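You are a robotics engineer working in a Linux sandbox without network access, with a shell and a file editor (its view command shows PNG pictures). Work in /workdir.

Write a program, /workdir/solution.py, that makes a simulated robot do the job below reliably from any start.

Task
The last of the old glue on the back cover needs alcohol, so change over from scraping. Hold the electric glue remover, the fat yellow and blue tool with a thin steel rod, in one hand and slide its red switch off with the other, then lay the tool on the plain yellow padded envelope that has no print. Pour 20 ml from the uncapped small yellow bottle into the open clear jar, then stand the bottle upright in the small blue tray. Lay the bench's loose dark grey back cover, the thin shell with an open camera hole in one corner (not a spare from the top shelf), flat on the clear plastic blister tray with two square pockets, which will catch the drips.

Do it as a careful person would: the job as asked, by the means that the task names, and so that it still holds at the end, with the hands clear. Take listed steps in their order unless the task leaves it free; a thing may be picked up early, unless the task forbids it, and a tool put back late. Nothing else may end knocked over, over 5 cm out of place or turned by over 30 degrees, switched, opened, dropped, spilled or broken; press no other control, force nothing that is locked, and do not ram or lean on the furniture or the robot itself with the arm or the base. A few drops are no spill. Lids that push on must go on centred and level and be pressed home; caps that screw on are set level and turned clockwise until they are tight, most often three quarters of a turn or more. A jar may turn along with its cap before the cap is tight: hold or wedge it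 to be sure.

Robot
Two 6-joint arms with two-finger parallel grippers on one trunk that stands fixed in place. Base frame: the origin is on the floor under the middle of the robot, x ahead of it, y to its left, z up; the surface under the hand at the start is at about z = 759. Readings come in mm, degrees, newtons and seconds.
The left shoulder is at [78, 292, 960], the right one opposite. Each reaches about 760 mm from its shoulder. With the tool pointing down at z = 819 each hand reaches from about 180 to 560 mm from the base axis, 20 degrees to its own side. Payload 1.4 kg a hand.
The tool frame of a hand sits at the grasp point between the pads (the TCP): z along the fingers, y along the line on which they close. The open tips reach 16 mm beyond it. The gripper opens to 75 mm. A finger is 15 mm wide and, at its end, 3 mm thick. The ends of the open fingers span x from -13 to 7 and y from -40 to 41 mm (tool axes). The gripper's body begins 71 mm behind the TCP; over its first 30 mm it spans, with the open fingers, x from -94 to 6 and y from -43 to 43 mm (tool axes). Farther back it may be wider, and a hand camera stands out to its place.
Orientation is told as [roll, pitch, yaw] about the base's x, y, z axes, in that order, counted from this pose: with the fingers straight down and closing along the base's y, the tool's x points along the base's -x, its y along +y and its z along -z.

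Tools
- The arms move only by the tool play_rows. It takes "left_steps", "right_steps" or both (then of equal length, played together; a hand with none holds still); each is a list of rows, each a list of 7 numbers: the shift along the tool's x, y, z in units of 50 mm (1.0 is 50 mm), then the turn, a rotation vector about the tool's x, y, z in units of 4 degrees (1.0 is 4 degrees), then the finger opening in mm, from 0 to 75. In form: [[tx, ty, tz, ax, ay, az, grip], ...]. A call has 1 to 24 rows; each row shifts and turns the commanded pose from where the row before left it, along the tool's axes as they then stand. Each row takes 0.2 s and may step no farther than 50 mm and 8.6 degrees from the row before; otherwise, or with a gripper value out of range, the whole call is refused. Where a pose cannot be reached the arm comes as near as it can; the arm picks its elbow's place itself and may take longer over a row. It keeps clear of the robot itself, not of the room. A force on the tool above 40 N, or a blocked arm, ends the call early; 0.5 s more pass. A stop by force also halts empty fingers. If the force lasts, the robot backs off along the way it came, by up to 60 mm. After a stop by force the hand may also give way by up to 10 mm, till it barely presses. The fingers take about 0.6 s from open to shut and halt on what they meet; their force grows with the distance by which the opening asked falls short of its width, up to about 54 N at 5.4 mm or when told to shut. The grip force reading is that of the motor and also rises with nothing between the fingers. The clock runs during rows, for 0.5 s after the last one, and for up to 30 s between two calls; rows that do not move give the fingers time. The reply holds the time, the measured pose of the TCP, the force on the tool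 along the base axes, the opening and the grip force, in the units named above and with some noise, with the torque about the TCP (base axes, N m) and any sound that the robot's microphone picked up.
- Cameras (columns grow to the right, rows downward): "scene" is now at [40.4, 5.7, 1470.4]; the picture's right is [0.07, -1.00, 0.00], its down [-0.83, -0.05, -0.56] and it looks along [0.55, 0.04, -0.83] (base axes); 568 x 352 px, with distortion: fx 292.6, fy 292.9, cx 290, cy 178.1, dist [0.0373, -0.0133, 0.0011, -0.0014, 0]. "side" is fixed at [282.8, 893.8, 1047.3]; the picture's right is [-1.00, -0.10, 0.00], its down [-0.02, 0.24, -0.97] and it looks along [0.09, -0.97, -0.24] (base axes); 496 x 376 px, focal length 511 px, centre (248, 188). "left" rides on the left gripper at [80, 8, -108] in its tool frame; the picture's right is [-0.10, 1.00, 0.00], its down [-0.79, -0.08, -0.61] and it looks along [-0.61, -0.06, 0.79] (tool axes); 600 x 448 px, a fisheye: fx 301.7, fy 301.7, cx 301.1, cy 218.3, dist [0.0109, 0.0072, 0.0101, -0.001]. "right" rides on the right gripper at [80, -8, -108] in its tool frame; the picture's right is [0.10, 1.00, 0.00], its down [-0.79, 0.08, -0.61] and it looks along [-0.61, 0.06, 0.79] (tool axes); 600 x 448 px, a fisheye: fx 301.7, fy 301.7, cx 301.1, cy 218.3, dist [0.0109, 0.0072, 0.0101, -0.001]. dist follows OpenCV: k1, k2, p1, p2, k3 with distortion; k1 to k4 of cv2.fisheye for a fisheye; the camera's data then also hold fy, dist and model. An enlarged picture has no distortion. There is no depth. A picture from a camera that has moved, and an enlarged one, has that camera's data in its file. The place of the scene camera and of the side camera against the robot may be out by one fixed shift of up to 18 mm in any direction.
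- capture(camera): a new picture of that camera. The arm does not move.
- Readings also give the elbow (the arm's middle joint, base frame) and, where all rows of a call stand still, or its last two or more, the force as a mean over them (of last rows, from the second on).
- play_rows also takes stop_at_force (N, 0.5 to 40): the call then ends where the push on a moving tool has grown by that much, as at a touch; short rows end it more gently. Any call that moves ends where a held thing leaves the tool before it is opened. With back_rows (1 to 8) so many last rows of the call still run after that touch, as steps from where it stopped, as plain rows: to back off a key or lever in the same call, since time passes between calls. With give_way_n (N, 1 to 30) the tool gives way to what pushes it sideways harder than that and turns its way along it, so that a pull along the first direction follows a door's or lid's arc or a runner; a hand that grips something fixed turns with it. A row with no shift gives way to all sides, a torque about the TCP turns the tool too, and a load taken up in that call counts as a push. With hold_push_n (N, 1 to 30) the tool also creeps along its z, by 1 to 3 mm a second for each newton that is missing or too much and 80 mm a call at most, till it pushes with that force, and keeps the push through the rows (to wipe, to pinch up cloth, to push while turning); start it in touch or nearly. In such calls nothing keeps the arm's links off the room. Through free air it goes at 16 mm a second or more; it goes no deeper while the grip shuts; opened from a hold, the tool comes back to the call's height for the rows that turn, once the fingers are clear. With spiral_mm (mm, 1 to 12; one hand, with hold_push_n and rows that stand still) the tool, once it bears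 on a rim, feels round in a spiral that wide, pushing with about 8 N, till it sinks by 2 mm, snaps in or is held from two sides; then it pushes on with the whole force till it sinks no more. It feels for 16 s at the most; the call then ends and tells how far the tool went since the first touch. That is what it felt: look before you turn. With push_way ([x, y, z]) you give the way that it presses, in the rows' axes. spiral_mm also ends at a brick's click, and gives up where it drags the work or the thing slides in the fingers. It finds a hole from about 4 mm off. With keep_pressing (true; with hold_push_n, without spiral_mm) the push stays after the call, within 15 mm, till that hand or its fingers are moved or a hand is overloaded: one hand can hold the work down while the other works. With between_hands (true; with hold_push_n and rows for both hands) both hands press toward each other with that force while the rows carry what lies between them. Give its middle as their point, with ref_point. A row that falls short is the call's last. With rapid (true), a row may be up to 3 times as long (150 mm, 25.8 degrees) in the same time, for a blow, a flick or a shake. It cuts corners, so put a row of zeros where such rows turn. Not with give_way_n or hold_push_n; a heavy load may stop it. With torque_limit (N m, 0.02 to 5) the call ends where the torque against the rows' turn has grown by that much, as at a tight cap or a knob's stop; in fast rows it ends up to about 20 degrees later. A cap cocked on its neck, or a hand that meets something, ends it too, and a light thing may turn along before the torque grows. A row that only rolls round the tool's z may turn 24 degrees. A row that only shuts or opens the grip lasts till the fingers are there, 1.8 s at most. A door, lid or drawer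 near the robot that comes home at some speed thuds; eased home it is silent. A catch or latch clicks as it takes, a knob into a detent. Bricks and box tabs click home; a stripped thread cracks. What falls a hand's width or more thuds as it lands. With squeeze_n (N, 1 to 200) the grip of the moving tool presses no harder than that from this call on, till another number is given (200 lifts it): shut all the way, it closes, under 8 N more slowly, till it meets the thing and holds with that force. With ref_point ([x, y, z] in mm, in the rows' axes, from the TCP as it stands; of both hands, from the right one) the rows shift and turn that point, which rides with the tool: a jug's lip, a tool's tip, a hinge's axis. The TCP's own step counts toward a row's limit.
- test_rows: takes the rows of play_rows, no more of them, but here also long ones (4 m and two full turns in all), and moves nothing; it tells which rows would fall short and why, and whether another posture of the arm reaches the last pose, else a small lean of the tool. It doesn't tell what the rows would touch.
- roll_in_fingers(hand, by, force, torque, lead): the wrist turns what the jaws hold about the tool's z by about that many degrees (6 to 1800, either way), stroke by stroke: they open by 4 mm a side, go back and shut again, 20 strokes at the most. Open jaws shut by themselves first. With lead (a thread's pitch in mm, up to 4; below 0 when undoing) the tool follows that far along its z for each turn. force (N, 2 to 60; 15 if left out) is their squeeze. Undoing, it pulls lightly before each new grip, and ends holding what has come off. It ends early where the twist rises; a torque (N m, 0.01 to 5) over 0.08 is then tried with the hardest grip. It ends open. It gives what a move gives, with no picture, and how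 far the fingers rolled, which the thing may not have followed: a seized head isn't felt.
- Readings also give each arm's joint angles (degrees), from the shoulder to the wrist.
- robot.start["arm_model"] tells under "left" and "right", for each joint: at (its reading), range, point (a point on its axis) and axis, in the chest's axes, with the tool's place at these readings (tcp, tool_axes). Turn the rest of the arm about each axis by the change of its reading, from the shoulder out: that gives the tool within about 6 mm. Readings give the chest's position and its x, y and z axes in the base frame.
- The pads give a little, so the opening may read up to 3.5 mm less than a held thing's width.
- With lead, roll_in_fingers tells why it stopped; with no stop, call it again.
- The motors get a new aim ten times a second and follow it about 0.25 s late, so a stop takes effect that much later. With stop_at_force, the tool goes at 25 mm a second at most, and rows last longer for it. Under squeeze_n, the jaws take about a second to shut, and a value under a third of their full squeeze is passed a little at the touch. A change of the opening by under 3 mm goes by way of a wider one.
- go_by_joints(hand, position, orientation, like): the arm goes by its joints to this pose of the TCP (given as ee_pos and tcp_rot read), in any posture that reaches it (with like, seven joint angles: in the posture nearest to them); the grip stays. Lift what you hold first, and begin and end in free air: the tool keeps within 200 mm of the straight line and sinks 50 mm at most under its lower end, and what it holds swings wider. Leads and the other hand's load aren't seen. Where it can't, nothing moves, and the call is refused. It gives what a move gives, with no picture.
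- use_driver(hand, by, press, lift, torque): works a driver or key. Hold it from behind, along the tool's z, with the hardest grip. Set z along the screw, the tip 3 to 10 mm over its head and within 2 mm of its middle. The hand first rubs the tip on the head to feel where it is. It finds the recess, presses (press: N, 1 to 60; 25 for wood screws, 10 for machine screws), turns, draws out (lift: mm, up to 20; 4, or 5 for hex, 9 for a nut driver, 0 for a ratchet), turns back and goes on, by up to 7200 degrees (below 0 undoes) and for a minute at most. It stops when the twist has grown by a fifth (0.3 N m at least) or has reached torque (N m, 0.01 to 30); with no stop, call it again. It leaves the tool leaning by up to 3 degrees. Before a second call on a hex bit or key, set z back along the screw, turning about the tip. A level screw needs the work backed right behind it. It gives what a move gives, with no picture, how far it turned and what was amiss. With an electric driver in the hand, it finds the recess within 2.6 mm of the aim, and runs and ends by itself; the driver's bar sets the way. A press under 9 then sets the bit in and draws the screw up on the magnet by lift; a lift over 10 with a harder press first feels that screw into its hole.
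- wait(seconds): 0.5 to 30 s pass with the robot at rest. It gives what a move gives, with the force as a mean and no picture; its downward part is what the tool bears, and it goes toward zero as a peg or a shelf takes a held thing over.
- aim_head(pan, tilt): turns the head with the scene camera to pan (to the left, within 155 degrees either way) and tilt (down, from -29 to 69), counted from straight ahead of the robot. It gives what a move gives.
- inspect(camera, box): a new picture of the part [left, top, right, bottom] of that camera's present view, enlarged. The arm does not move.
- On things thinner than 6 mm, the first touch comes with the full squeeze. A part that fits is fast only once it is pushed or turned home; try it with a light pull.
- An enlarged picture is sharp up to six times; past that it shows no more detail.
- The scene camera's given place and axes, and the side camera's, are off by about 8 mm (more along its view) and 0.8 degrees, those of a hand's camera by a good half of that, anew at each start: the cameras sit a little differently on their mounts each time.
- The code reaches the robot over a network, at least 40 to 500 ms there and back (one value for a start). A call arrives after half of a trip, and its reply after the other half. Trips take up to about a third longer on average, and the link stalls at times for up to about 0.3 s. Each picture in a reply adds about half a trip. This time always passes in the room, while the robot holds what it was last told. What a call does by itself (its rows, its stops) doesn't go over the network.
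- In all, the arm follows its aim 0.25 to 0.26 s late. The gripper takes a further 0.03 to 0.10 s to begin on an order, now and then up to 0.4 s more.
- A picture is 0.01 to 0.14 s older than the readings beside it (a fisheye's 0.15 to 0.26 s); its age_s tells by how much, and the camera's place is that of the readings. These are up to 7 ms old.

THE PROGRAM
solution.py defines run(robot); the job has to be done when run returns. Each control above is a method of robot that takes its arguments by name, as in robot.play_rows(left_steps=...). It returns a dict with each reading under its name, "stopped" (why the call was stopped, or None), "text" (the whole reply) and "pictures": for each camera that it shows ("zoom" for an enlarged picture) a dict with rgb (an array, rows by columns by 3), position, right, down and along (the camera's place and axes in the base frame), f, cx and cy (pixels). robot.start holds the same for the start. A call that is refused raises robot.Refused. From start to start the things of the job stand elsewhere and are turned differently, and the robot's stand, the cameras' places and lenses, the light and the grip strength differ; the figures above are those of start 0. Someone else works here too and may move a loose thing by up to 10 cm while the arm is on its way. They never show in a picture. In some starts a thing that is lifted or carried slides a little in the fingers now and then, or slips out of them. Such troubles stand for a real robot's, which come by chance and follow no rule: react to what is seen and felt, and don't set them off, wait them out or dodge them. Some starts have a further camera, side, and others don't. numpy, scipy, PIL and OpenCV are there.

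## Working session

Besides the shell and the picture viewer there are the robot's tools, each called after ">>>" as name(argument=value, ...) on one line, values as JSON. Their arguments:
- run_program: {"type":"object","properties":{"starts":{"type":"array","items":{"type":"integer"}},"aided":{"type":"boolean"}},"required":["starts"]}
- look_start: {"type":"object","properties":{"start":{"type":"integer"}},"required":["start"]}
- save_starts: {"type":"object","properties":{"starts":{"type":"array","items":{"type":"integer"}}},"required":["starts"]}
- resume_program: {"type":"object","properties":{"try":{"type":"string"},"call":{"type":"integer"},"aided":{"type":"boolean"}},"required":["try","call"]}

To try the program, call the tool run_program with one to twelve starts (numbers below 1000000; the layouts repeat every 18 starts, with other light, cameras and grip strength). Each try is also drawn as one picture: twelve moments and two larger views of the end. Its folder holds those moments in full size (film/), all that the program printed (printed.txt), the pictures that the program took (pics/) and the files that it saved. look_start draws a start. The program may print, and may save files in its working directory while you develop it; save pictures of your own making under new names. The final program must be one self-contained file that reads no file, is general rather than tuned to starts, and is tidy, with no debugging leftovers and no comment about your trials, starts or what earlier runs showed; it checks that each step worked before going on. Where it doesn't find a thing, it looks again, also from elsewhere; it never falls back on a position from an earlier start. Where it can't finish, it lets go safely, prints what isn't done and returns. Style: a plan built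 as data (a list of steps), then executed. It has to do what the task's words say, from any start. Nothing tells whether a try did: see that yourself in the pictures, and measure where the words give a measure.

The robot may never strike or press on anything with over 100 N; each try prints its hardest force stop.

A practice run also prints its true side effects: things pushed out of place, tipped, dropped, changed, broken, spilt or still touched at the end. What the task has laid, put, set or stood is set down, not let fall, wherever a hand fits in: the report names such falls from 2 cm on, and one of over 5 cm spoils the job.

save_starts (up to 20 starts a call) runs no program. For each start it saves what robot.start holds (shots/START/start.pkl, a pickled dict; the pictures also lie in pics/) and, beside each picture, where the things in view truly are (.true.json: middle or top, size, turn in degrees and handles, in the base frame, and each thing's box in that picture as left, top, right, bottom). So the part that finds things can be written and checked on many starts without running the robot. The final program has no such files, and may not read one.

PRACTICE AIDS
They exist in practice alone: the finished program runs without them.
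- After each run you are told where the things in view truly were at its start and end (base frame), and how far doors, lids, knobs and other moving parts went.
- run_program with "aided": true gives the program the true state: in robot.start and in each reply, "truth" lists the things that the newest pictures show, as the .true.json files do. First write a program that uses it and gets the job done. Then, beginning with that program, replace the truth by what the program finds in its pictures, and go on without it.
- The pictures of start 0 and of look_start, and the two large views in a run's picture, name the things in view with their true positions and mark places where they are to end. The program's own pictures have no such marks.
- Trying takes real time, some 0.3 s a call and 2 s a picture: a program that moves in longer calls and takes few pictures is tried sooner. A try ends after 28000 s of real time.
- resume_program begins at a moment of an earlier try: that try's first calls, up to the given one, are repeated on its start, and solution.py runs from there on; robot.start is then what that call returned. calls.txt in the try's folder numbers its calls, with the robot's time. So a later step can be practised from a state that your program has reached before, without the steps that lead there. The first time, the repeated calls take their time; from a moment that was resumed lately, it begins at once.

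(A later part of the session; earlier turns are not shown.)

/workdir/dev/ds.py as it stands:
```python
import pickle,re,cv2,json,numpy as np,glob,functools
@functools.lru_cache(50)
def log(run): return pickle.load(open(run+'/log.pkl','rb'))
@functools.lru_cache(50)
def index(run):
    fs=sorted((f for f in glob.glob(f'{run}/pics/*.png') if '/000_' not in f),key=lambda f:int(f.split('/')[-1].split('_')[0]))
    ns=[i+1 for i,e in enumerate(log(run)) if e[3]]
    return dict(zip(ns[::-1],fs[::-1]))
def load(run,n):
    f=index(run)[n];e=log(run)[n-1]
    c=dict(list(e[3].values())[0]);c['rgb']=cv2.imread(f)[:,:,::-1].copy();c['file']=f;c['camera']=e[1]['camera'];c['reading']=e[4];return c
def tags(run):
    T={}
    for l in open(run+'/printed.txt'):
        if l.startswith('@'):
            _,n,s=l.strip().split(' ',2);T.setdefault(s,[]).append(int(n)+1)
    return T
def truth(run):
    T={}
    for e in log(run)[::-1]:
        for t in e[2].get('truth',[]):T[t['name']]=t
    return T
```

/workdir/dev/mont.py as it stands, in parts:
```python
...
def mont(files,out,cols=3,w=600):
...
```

View /workdir/start0/pics/000_scene.png

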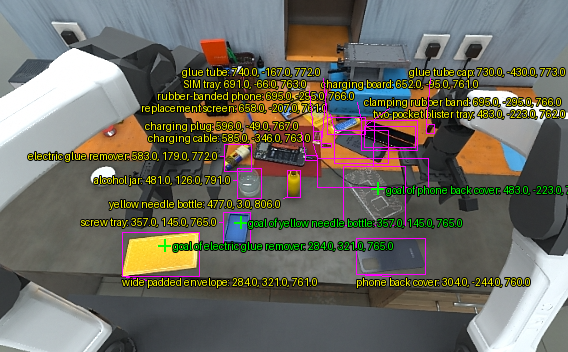

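```bash
cd /workdir; ls runs runs/005_start0 runs/005_start0/pics; cat runs/005_start0/printed.txt; cat shots/0/pics/000_scene.true.json | head -c 3000
```

```text
runs:
002_start5
003_start5
004_start5
005_start0
005_start1
005_start2
005_start3
005_start4
005_start5

runs/005_start0:
calls.txt
film
film.png
log.pkl
pics
printed.txt
solution.py

runs/005_start0/pics:
000_left.json
000_left.png
000_right.json
000_right.png
000_scene.json
000_scene.png
000_side.json
000_side.png
008_scene.json
008_scene.png
009_zoom.json
009_zoom.png
010_zoom.json
010_zoom.png
011_zoom.json
011_zoom.png
012_zoom.json
012_zoom.png
013_left.json
013_left.png
014_zoom.json
014_zoom.png
015_right.json
015_right.png
016_zoom.json
016_zoom.png
020_left.json
020_left.png
021_zoom.json
021_zoom.png
026_left.json
026_left.png
031_left.json
031_left.png
032_zoom.json
032_zoom.png
036_left.json
036_left.png
038_zoom.json
038_zoom.png
042_left.json
042_left.png
043_zoom.json
043_zoom.png
048_zoom.json
048_zoom.png
056_right.json
056_right.png
057_zoom.json
057_zoom.png
062_right.json
062_right.png
064_zoom.json
064_zoom.png
   2  left at [259.8 469.3 996.1] lag [-0.2 -0.7  6.1] [ 0.4 -0.1  0.2] F [-0.7, -0.9, 1.4] w 75.0 0.0
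   5  right at [ 261.7 -472.7  988.4] lag [ 1.7 -2.7 -1.6] [-0.2  0.3 -0.1] F [2.5, -1.2, 2.3] w 75.1 0.1
@ 6 scene
@ 7 tile
@ 8 tile
@ 9 tile
@ 10 tile
@ 11 park left
@ 12 fingers left
@ 13 park right
@ 14 fingers right
@ 17 tool
@ 22 envelope
@ 26 bottle
@ 31 jar
@ 36 tray
@ 41 jarside
@ 47 phone back cover
@ 52 two-pocket blister tray
{"time_s": 0.0, "things": [{"name": "electric glue remover", "centre": [583.0, 179.0, 772.0], "size": [101.0, 36.0, 25.0], "yaw": -38.0, "tilt": 0, "foot_top_z": [760.0, 785.0], "box": [224, 144, 251, 171]}, {"name": "wide padded envelope", "centre": [284.0, 321.0, 761.0], "size": [92.0, 172.0, 3.0], "yaw": -171.0, "tilt": 0, "foot_top_z": [759.0, 762.0], "box": [122, 232, 199, 276]}, {"name": "yellow needle bottle", "centre": [477.0, 3.0, 806.0], "size": [36.0, 36.0, 95.0], "yaw": 17.0, "tilt": 0, "foot_top_z": [759.0, 854.0], "box": [287, 170, 300, 197]}, {"name": "alcohol jar", "centre": [481.0, 126.0, 791.0], "size": [60.0, 60.0, 64.0], "yaw": -105.0, "tilt": 0, "foot_top_z": [759.0, 823.0], "box": [237, 168, 261, 198]}, {"name": "screw tray", "centre": [357.0, 145.0, 765.0], "size": [80.0, 56.0, 12.0], "yaw": 178.0, "tilt": 0, "foot_top_z": [759.0, 771.0], "box": [223, 212, 250, 244]}, {"name": "phone back cover", "centre": [304.0, -244.0, 760.0], "size": [73.0, 158.0, 2.0], "yaw": 8.0, "tilt": 0, "foot_top_z": [759.0, 761.0], "box": [356, 238, 425, 274]}, {"name": "two-pocket blister tray", "centre": [483.0, -223.0, 762.0], "size": [104.0, 172.0, 4.0], "yaw": -61.0, "tilt": 0, "foot_top_z": [759.0, 764.0], "box": [343, 166, 405, 225]}, {"name": "charging cable", "centre": [585.0, -346.0, 763.0], "corners": [[792.0, -550.0, 772.0], [594.0, -65.0, 767.0], [507.0, -168.0, 767.0], [730.0, -545.0, 762.0]], "top_z": 772.0, "box": [317, 158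, 428, 187]}, {"name": "replacement screen", "centre": [658.0, -207.0, 761.0], "size": [72.0, 165.0, 2.0], "yaw": -29.0, "tilt": 0, "foot_top_z": [760.0, 762.0], "box": [334, 130, 388, 163]}, {"name": "clamping rubber band", "centre": [695.0, -295.0, 766.0], "corners": [[730.0, -221.0, 770.0], [730.0, -221.0, 765.0], [659.0, -369.0, 762.0], [660.0, -369.0, 766.0]], "top_z": 771.0, "box": [364, 126, 415, 147]}, {"name": "rubber-banded phone", "centre": [695.0, -295.0, 766.0], "size": [75.0, 162.0, 8.0], "yaw": -24.0, "tilt": 3, "foot_top_z": [760.0, 772.0], "box": [361, 120, 417, 150]}, {"name": "charging plug", "centre": [596.0, -49.0, 767.0], "size": [11.0, 6.0, 34.0], "yaw": -9.0, "tilt": 90, "foot_top_z": [764.0, 770.0], "box": [305, 155, 317, 160]}, {"name": "charging board", "centre": [652.0, -95.0, 761.0], "size": [30.0, 10.0, 3.0], "yaw": -94.0, "tilt": 0, "foot_top_z": [760.0, 763.0], "box": [321, 143, 331, 147]}, {"name": "glue tube cap", "centre": [730.0, -430.0, 773.0], "size": [15.0, 14.0, 26.0], "yaw": -90.0, "tilt": 0, "foot_top_z": [760.0, 786.0], "box": [426, 124, 434, 133]}, {"name": "glue tube", "centre": [740.0, -167.0, 772.0], "size": [128.0, 41.0, 24.0], "yaw": -66.0, "tilt": 8, "foot_top_z": [756.0, 789.0], "box": [327, 117, 365, 134]}, {"name": "SIM tray", "centre": [691.0, -66.0, 763.0], "size": [17.0, 38.0, 2.0], "yaw": -103.0, "tilt": 0, "foot_top_z": [762.0, 764.0], "box": [313, 131, 321, 140]}]}
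```

```bash
cd /workdir/dev; cat > v.py <<'E'
import sys;from ds import *;from mont import mont
def show(tag,off=0,runs=None,cols=3,w=600,k=0):
    runs=runs or [f'../runs/005_start{i}' for i in range(6)]
    mont([load(r,tags(r)[tag][k]+off)['file'] for r in runs],'/tmp/m.png',cols,w)
if __name__=='__main__': show(sys.argv[1],int(sys.argv[2]))
E
python v.py scene 0
```

```text
(no output)
```

View /tmp/m.png

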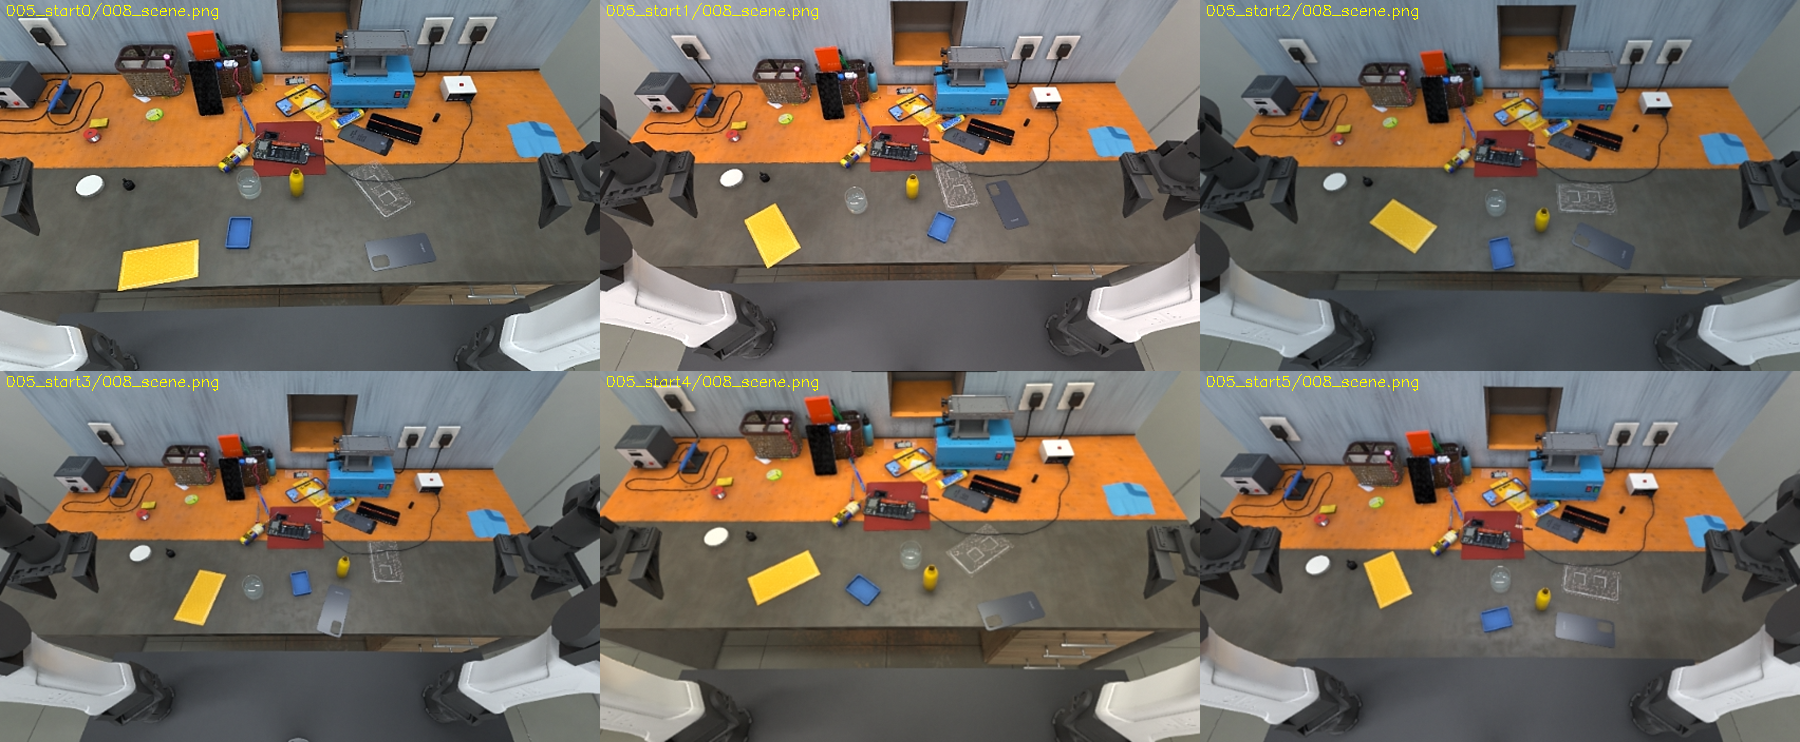

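```bash
cd /workdir/dev; python - <<'E'
from ds import *;from mont import mont
fs=[]
for s in (1,3):
    r=f'../runs/005_start{s}';fs+=[load(r,n)['file'] for n in tags(r)['tile']]
mont([fs[i] for i in (0,2,4,1,3,5)][:0]+[fs[0],fs[2],fs[1],fs[3]],'/tmp/m.png',2,700)
E
python v.py "phone back cover" 1; cp /tmp/m.png /tmp/m2.png;python - <<'E'
from ds import *;from mont import mont
r=f'../runs/005_start3';fs=[load(r,n)['file'] for n in tags(r)['tile']]
mont([fs[0],fs[2],fs[1],fs[3]],'/tmp/m.png',2,568)
E
```

```text
(no output)
```

View /tmp/m.png

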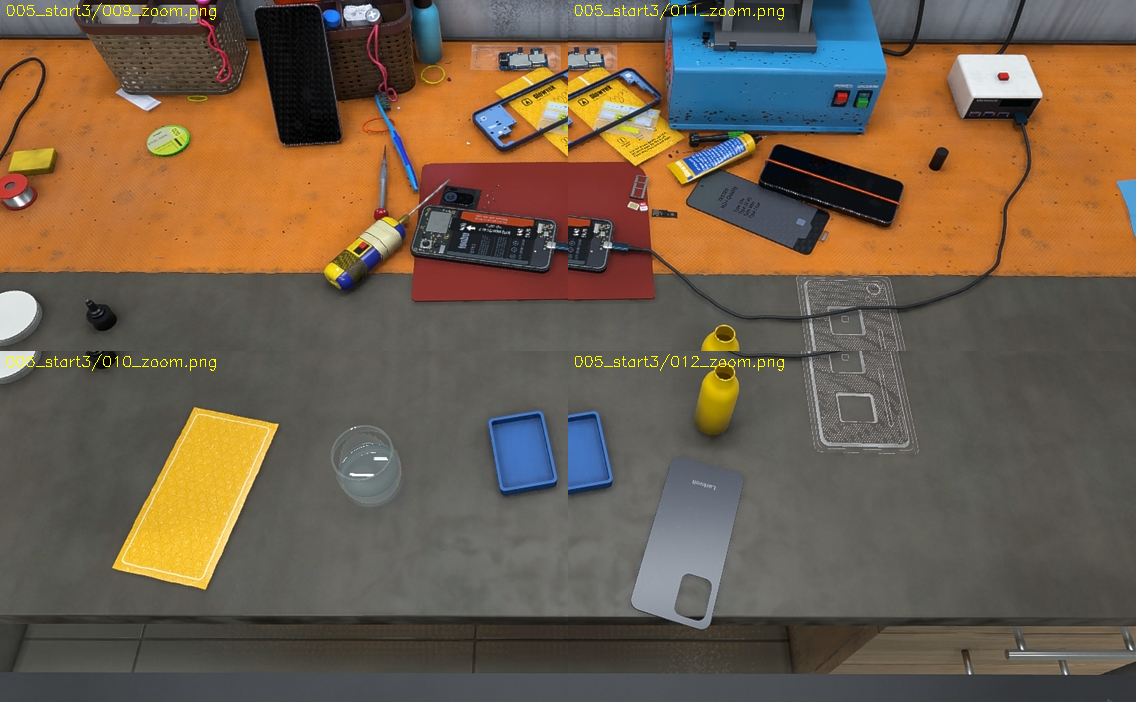

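View /tmp/m2.png

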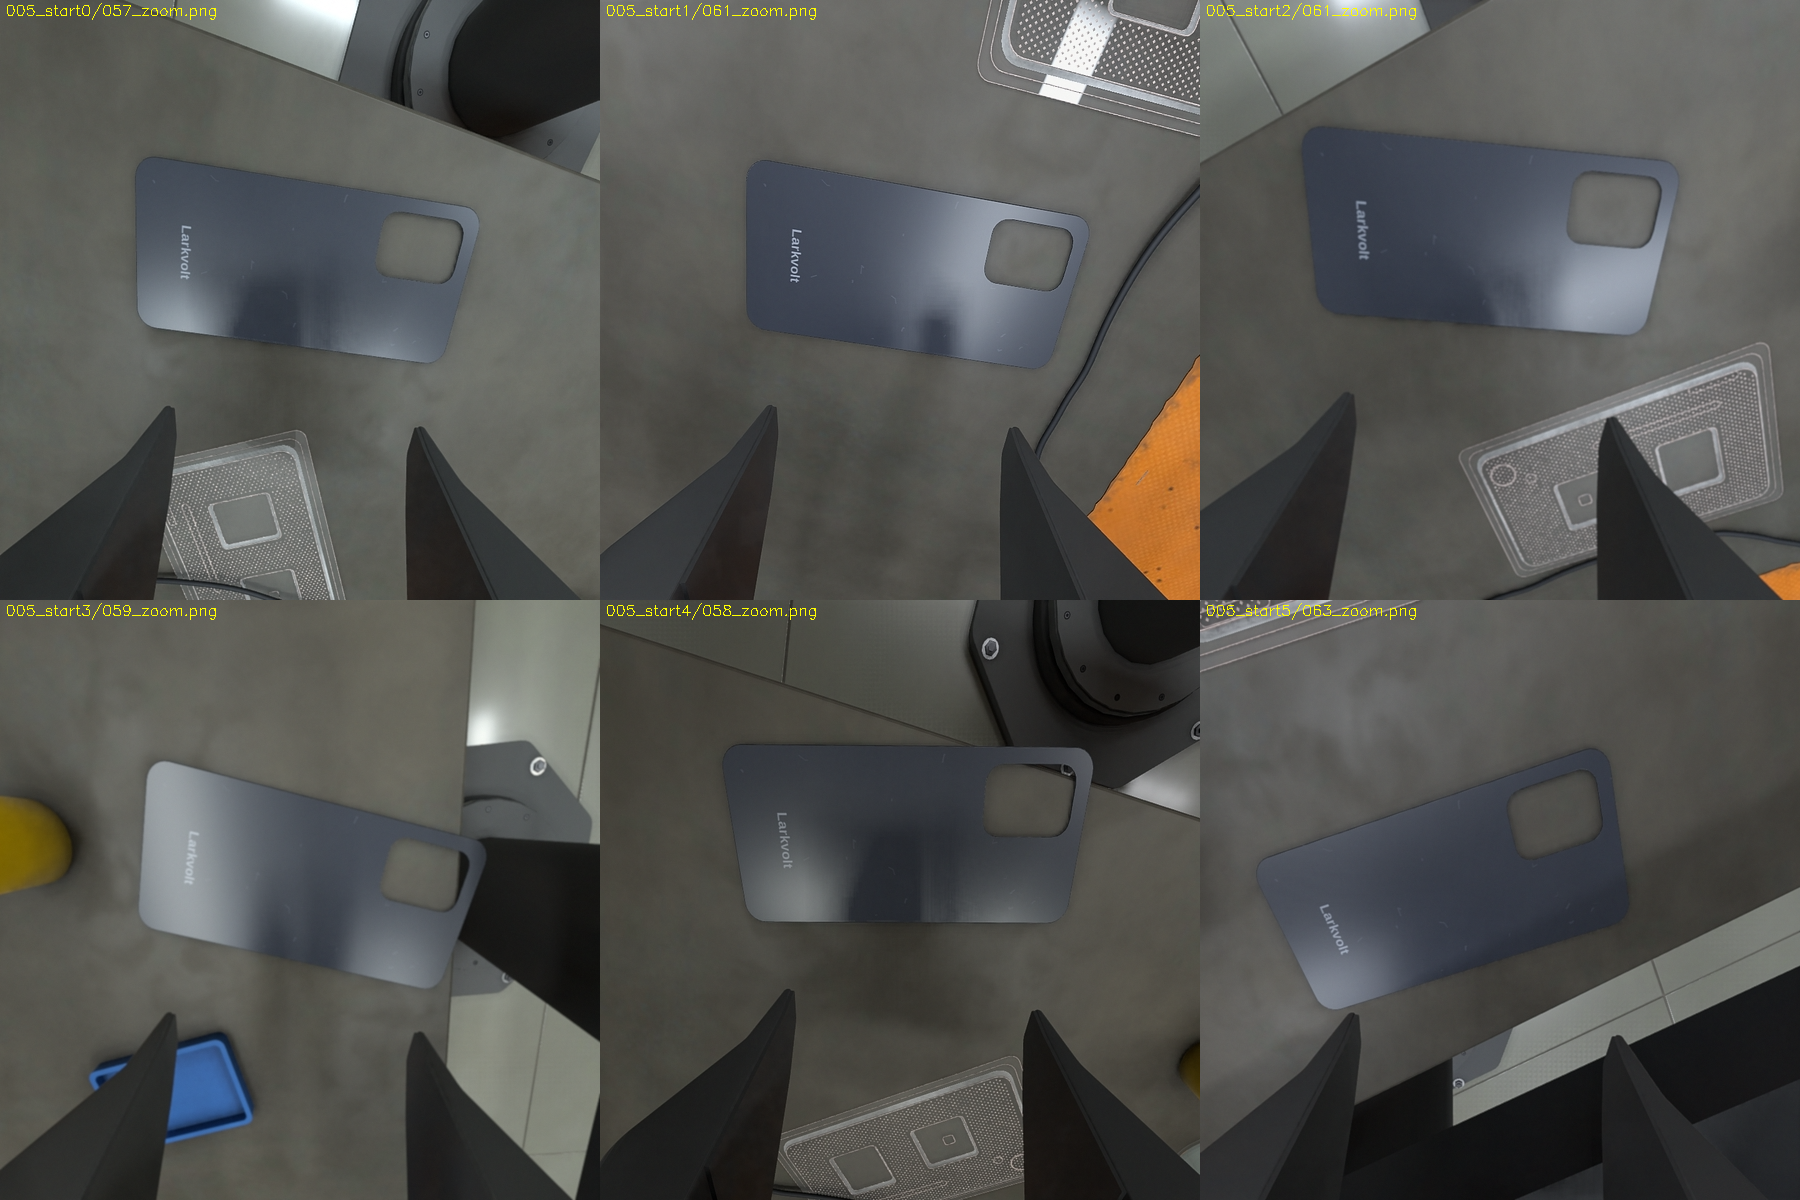

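```bash
cd /workdir/dev; python - <<'E'
from ds import *;from mont import mont
fs=['../runs/003_start5/pics/002_zoom.png','../runs/003_start5/pics/014_zoom.png']
for s in (0,1,2,4):
    r=f'../runs/005_start{s}';fs.append(load(r,tags(r)['tool'][0]+1)['file'])
mont(fs,'/tmp/m.png',3,600)
E
```

```text
(no output)
```

View /tmp/m.png

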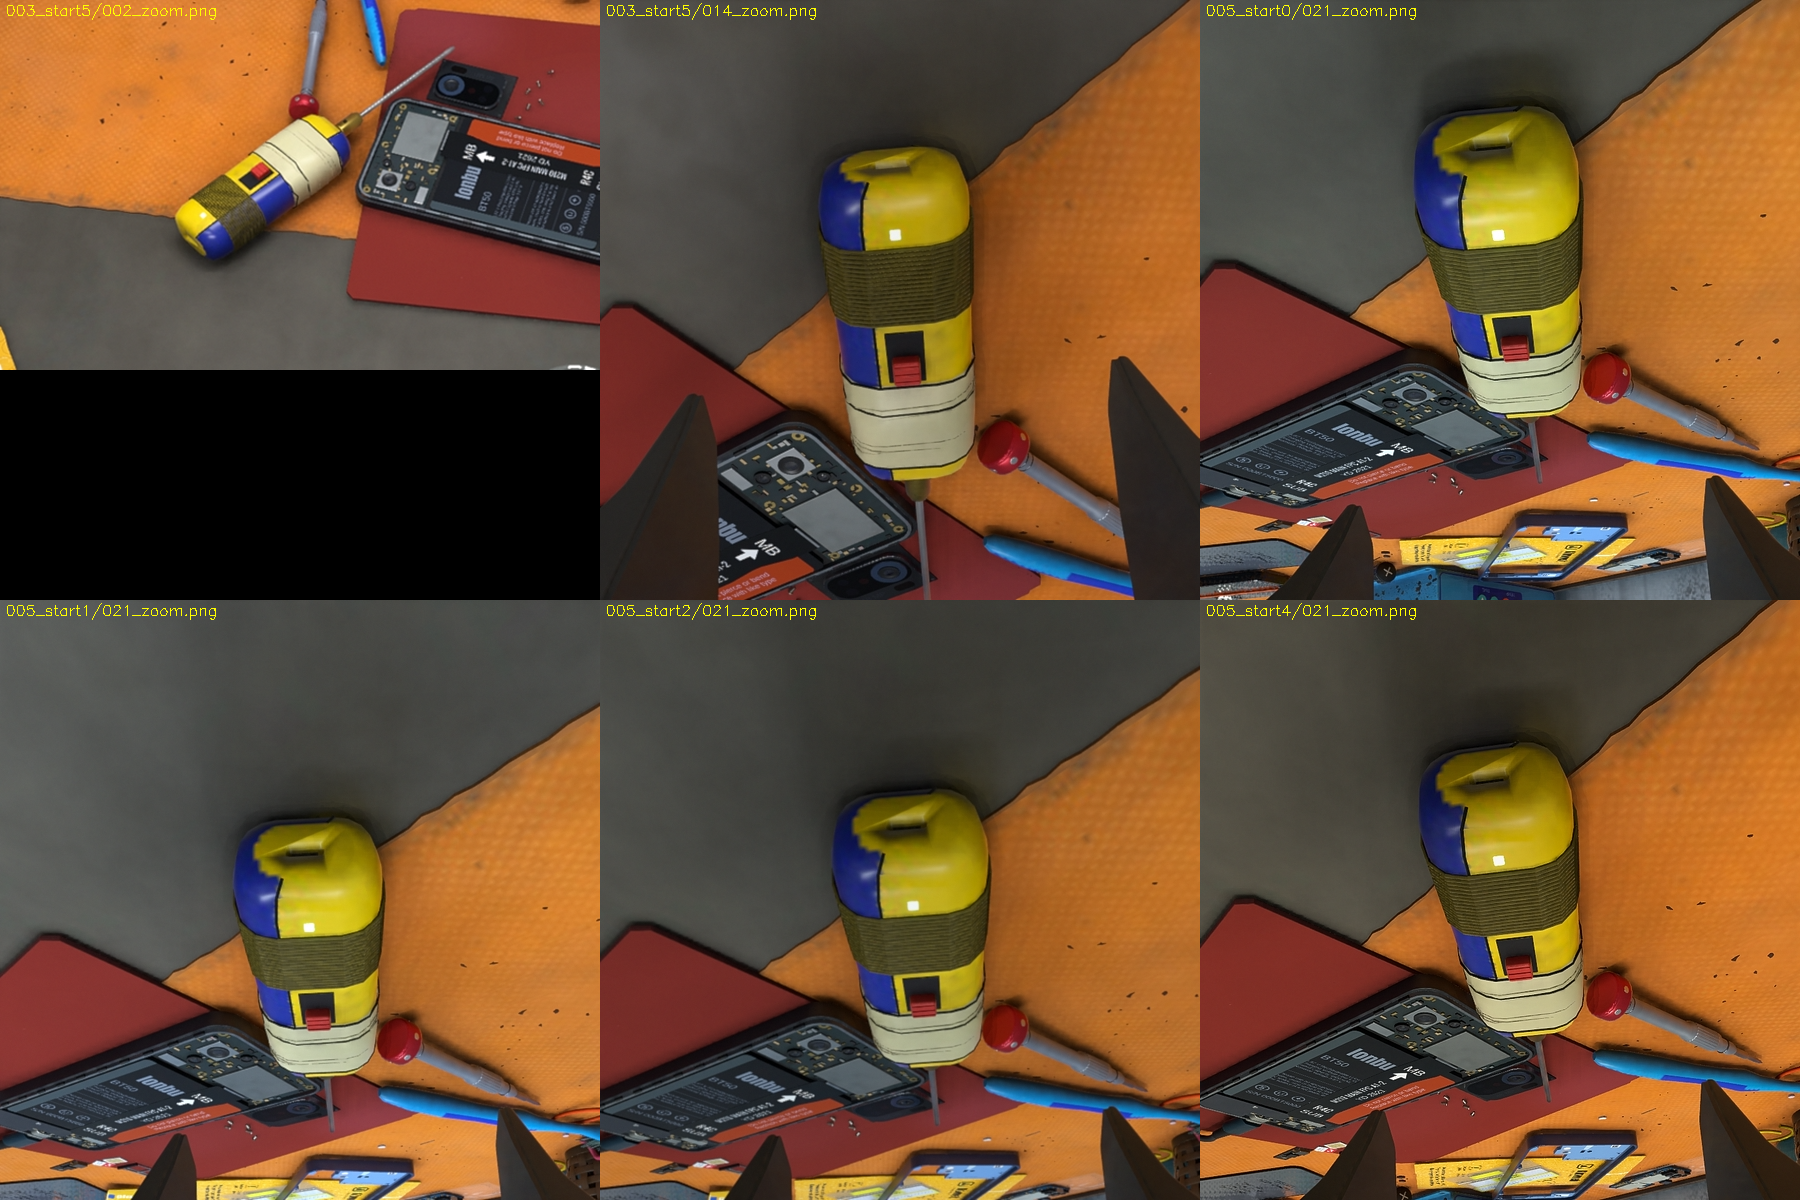

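```bash
cd /workdir/dev; python - <<'E'
from ds import *
import numpy as np
np.set_printoptions(suppress=True,precision=3)
r='../runs/005_start0';T=tags(r)
for t in ('tile','fingers left','fingers right','jarside'):
  for n in T[t]:
    c=load(r,n);print(t,log(r)[n-1][1],{k:(np.round(v,3).tolist() if not isinstance(v,str) else v) for k,v in c.items() if k not in('rgb','reading','file')},c['rgb'].shape)
c=load(r,T['scene'][0]);print({k:v for k,v in c.items() if k not in('rgb','reading','file')})
import pickle
s=pickle.load(open('../shots/1/start.pkl','rb'));print(s.keys(),s['pictures'].keys())
E
python - <<'E'
import sys;sys.path.insert(0,'/workdir/dev')
from ds import *;from mont import mont
fs=[]
for s in (0,1,3):
    r=f'/workdir/runs/005_start{s}';T=tags(r)
    fs+=[load(r,T['fingers left'][0])['file'],load(r,T['fingers right'][0])['file']]
mont(fs,'/tmp/m.png',3,450)
E
```

```text
tile {'camera': 'scene', 'box': [87, 53, 298, 184]} {'position': [37.9, 0.1, 1467.8], 'right': [0.001, -1.0, 0.0], 'down': [-0.848, -0.001, -0.53], 'along': [0.53, 0.0, -0.848], 'f': 788.6, 'cx': 542.0, 'cy': 335.0, 'age_s': 0.054, 'camera': 'scene'} (351, 568, 3)
tile {'camera': 'scene', 'box': [87, 171, 298, 302]} {'position': [37.9, 0.1, 1467.8], 'right': [0.001, -1.0, 0.0], 'down': [-0.848, -0.001, -0.53], 'along': [0.53, 0.0, -0.848], 'f': 790.5, 'cx': 542.7, 'cy': 19.0, 'age_s': 0.042, 'camera': 'scene'} (351, 568, 3)
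tile {'camera': 'scene', 'box': [281, 53, 492, 184]} {'position': [37.9, 0.1, 1467.8], 'right': [0.001, -1.0, 0.0], 'down': [-0.848, -0.001, -0.53], 'along': [0.53, 0.0, -0.848], 'f': 788.6, 'cx': 27.0, 'cy': 335.0, 'age_s': 0.031, 'camera': 'scene'} (351, 568, 3)
tile {'camera': 'scene', 'box': [281, 171, 492, 302]} {'position': [37.9, 0.1, 1467.8], 'right': [0.001, -1.0, 0.0], 'down': [-0.848, -0.001, -0.53], 'along': [0.53, 0.0, -0.848], 'f': 790.0, 'cx': 26.5, 'cy': 19.3, 'age_s': 0.029, 'camera': 'scene'} (351, 568, 3)
fingers left {'camera': 'left', 'box': [170, 83, 431, 343]} {'position': [179.1, 461.7, 1103.6], 'right': [-0.079, 0.997, 0.005], 'down': [0.787, 0.059, 0.614], 'along': [0.612, 0.052, -0.789], 'f': 606.1, 'cx': 301.4, 'cy': 313.5, 'age_s': 0.154, 'camera': 'left'} (600, 600, 3)
fingers right {'camera': 'right', 'box': [170, 83, 431, 343]} {'position': [182.2, -466.3, 1097.3], 'right': [0.078, 0.997, -0.005], 'down': [0.792, -0.059, 0.608], 'along': [0.606, -0.052, -0.794], 'f': 606.1, 'cx': 301.4, 'cy': 313.5, 'age_s': 0.221, 'camera': 'right'} (600, 600, 3)
jarside {'camera': 'left', 'box': [251, 125, 359, 233]} {'position': [452.5, 405.7, 906.2], 'right': [0.996, 0.057, 0.071], 'down': [-0.054, -0.258, 0.965], 'along': [0.073, -0.964, -0.254], 'f': 1606.4, 'cx': 277.6, 'cy': 519.8, 'age_s': 0.172, 'camera': 'left'} (600, 600, 3)
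{'position': array([  37.9,    0.1, 1467.8]), 'right': array([ 0.001, -1.   ,  0.   ]), 'down': array([-0.848, -0.001, -0.53 ]), 'along': array([ 0.53 ,  0.001, -0.848]), 'f': 292.6, 'cx': 290.0, 'cy': 178.1, 'fy': 292.9, 'dist': array([ 0.037, -0.013,  0.001, -0.001,  0.   ]), 'model': 'radial', 'age_s': 0.046, 'camera': 'scene'}
dict_keys(['stopped', 'text', 't', 'left_ee_pos', 'left_tcp_rot', 'left_contact_force', 'left_moment', 'left_gripper_width', 'left_finger_force', 'left_joint angles', 'left_elbow', 'right_ee_pos', 'right_tcp_rot', 'right_contact_force', 'right_moment', 'right_gripper_width', 'right_finger_force', 'right_joint angles', 'right_elbow', 'chest position', 'chest axes', 'head pan, tilt', 'pictures', 'arm_model']) dict_keys(['scene', 'right', 'left', 'side'])
```

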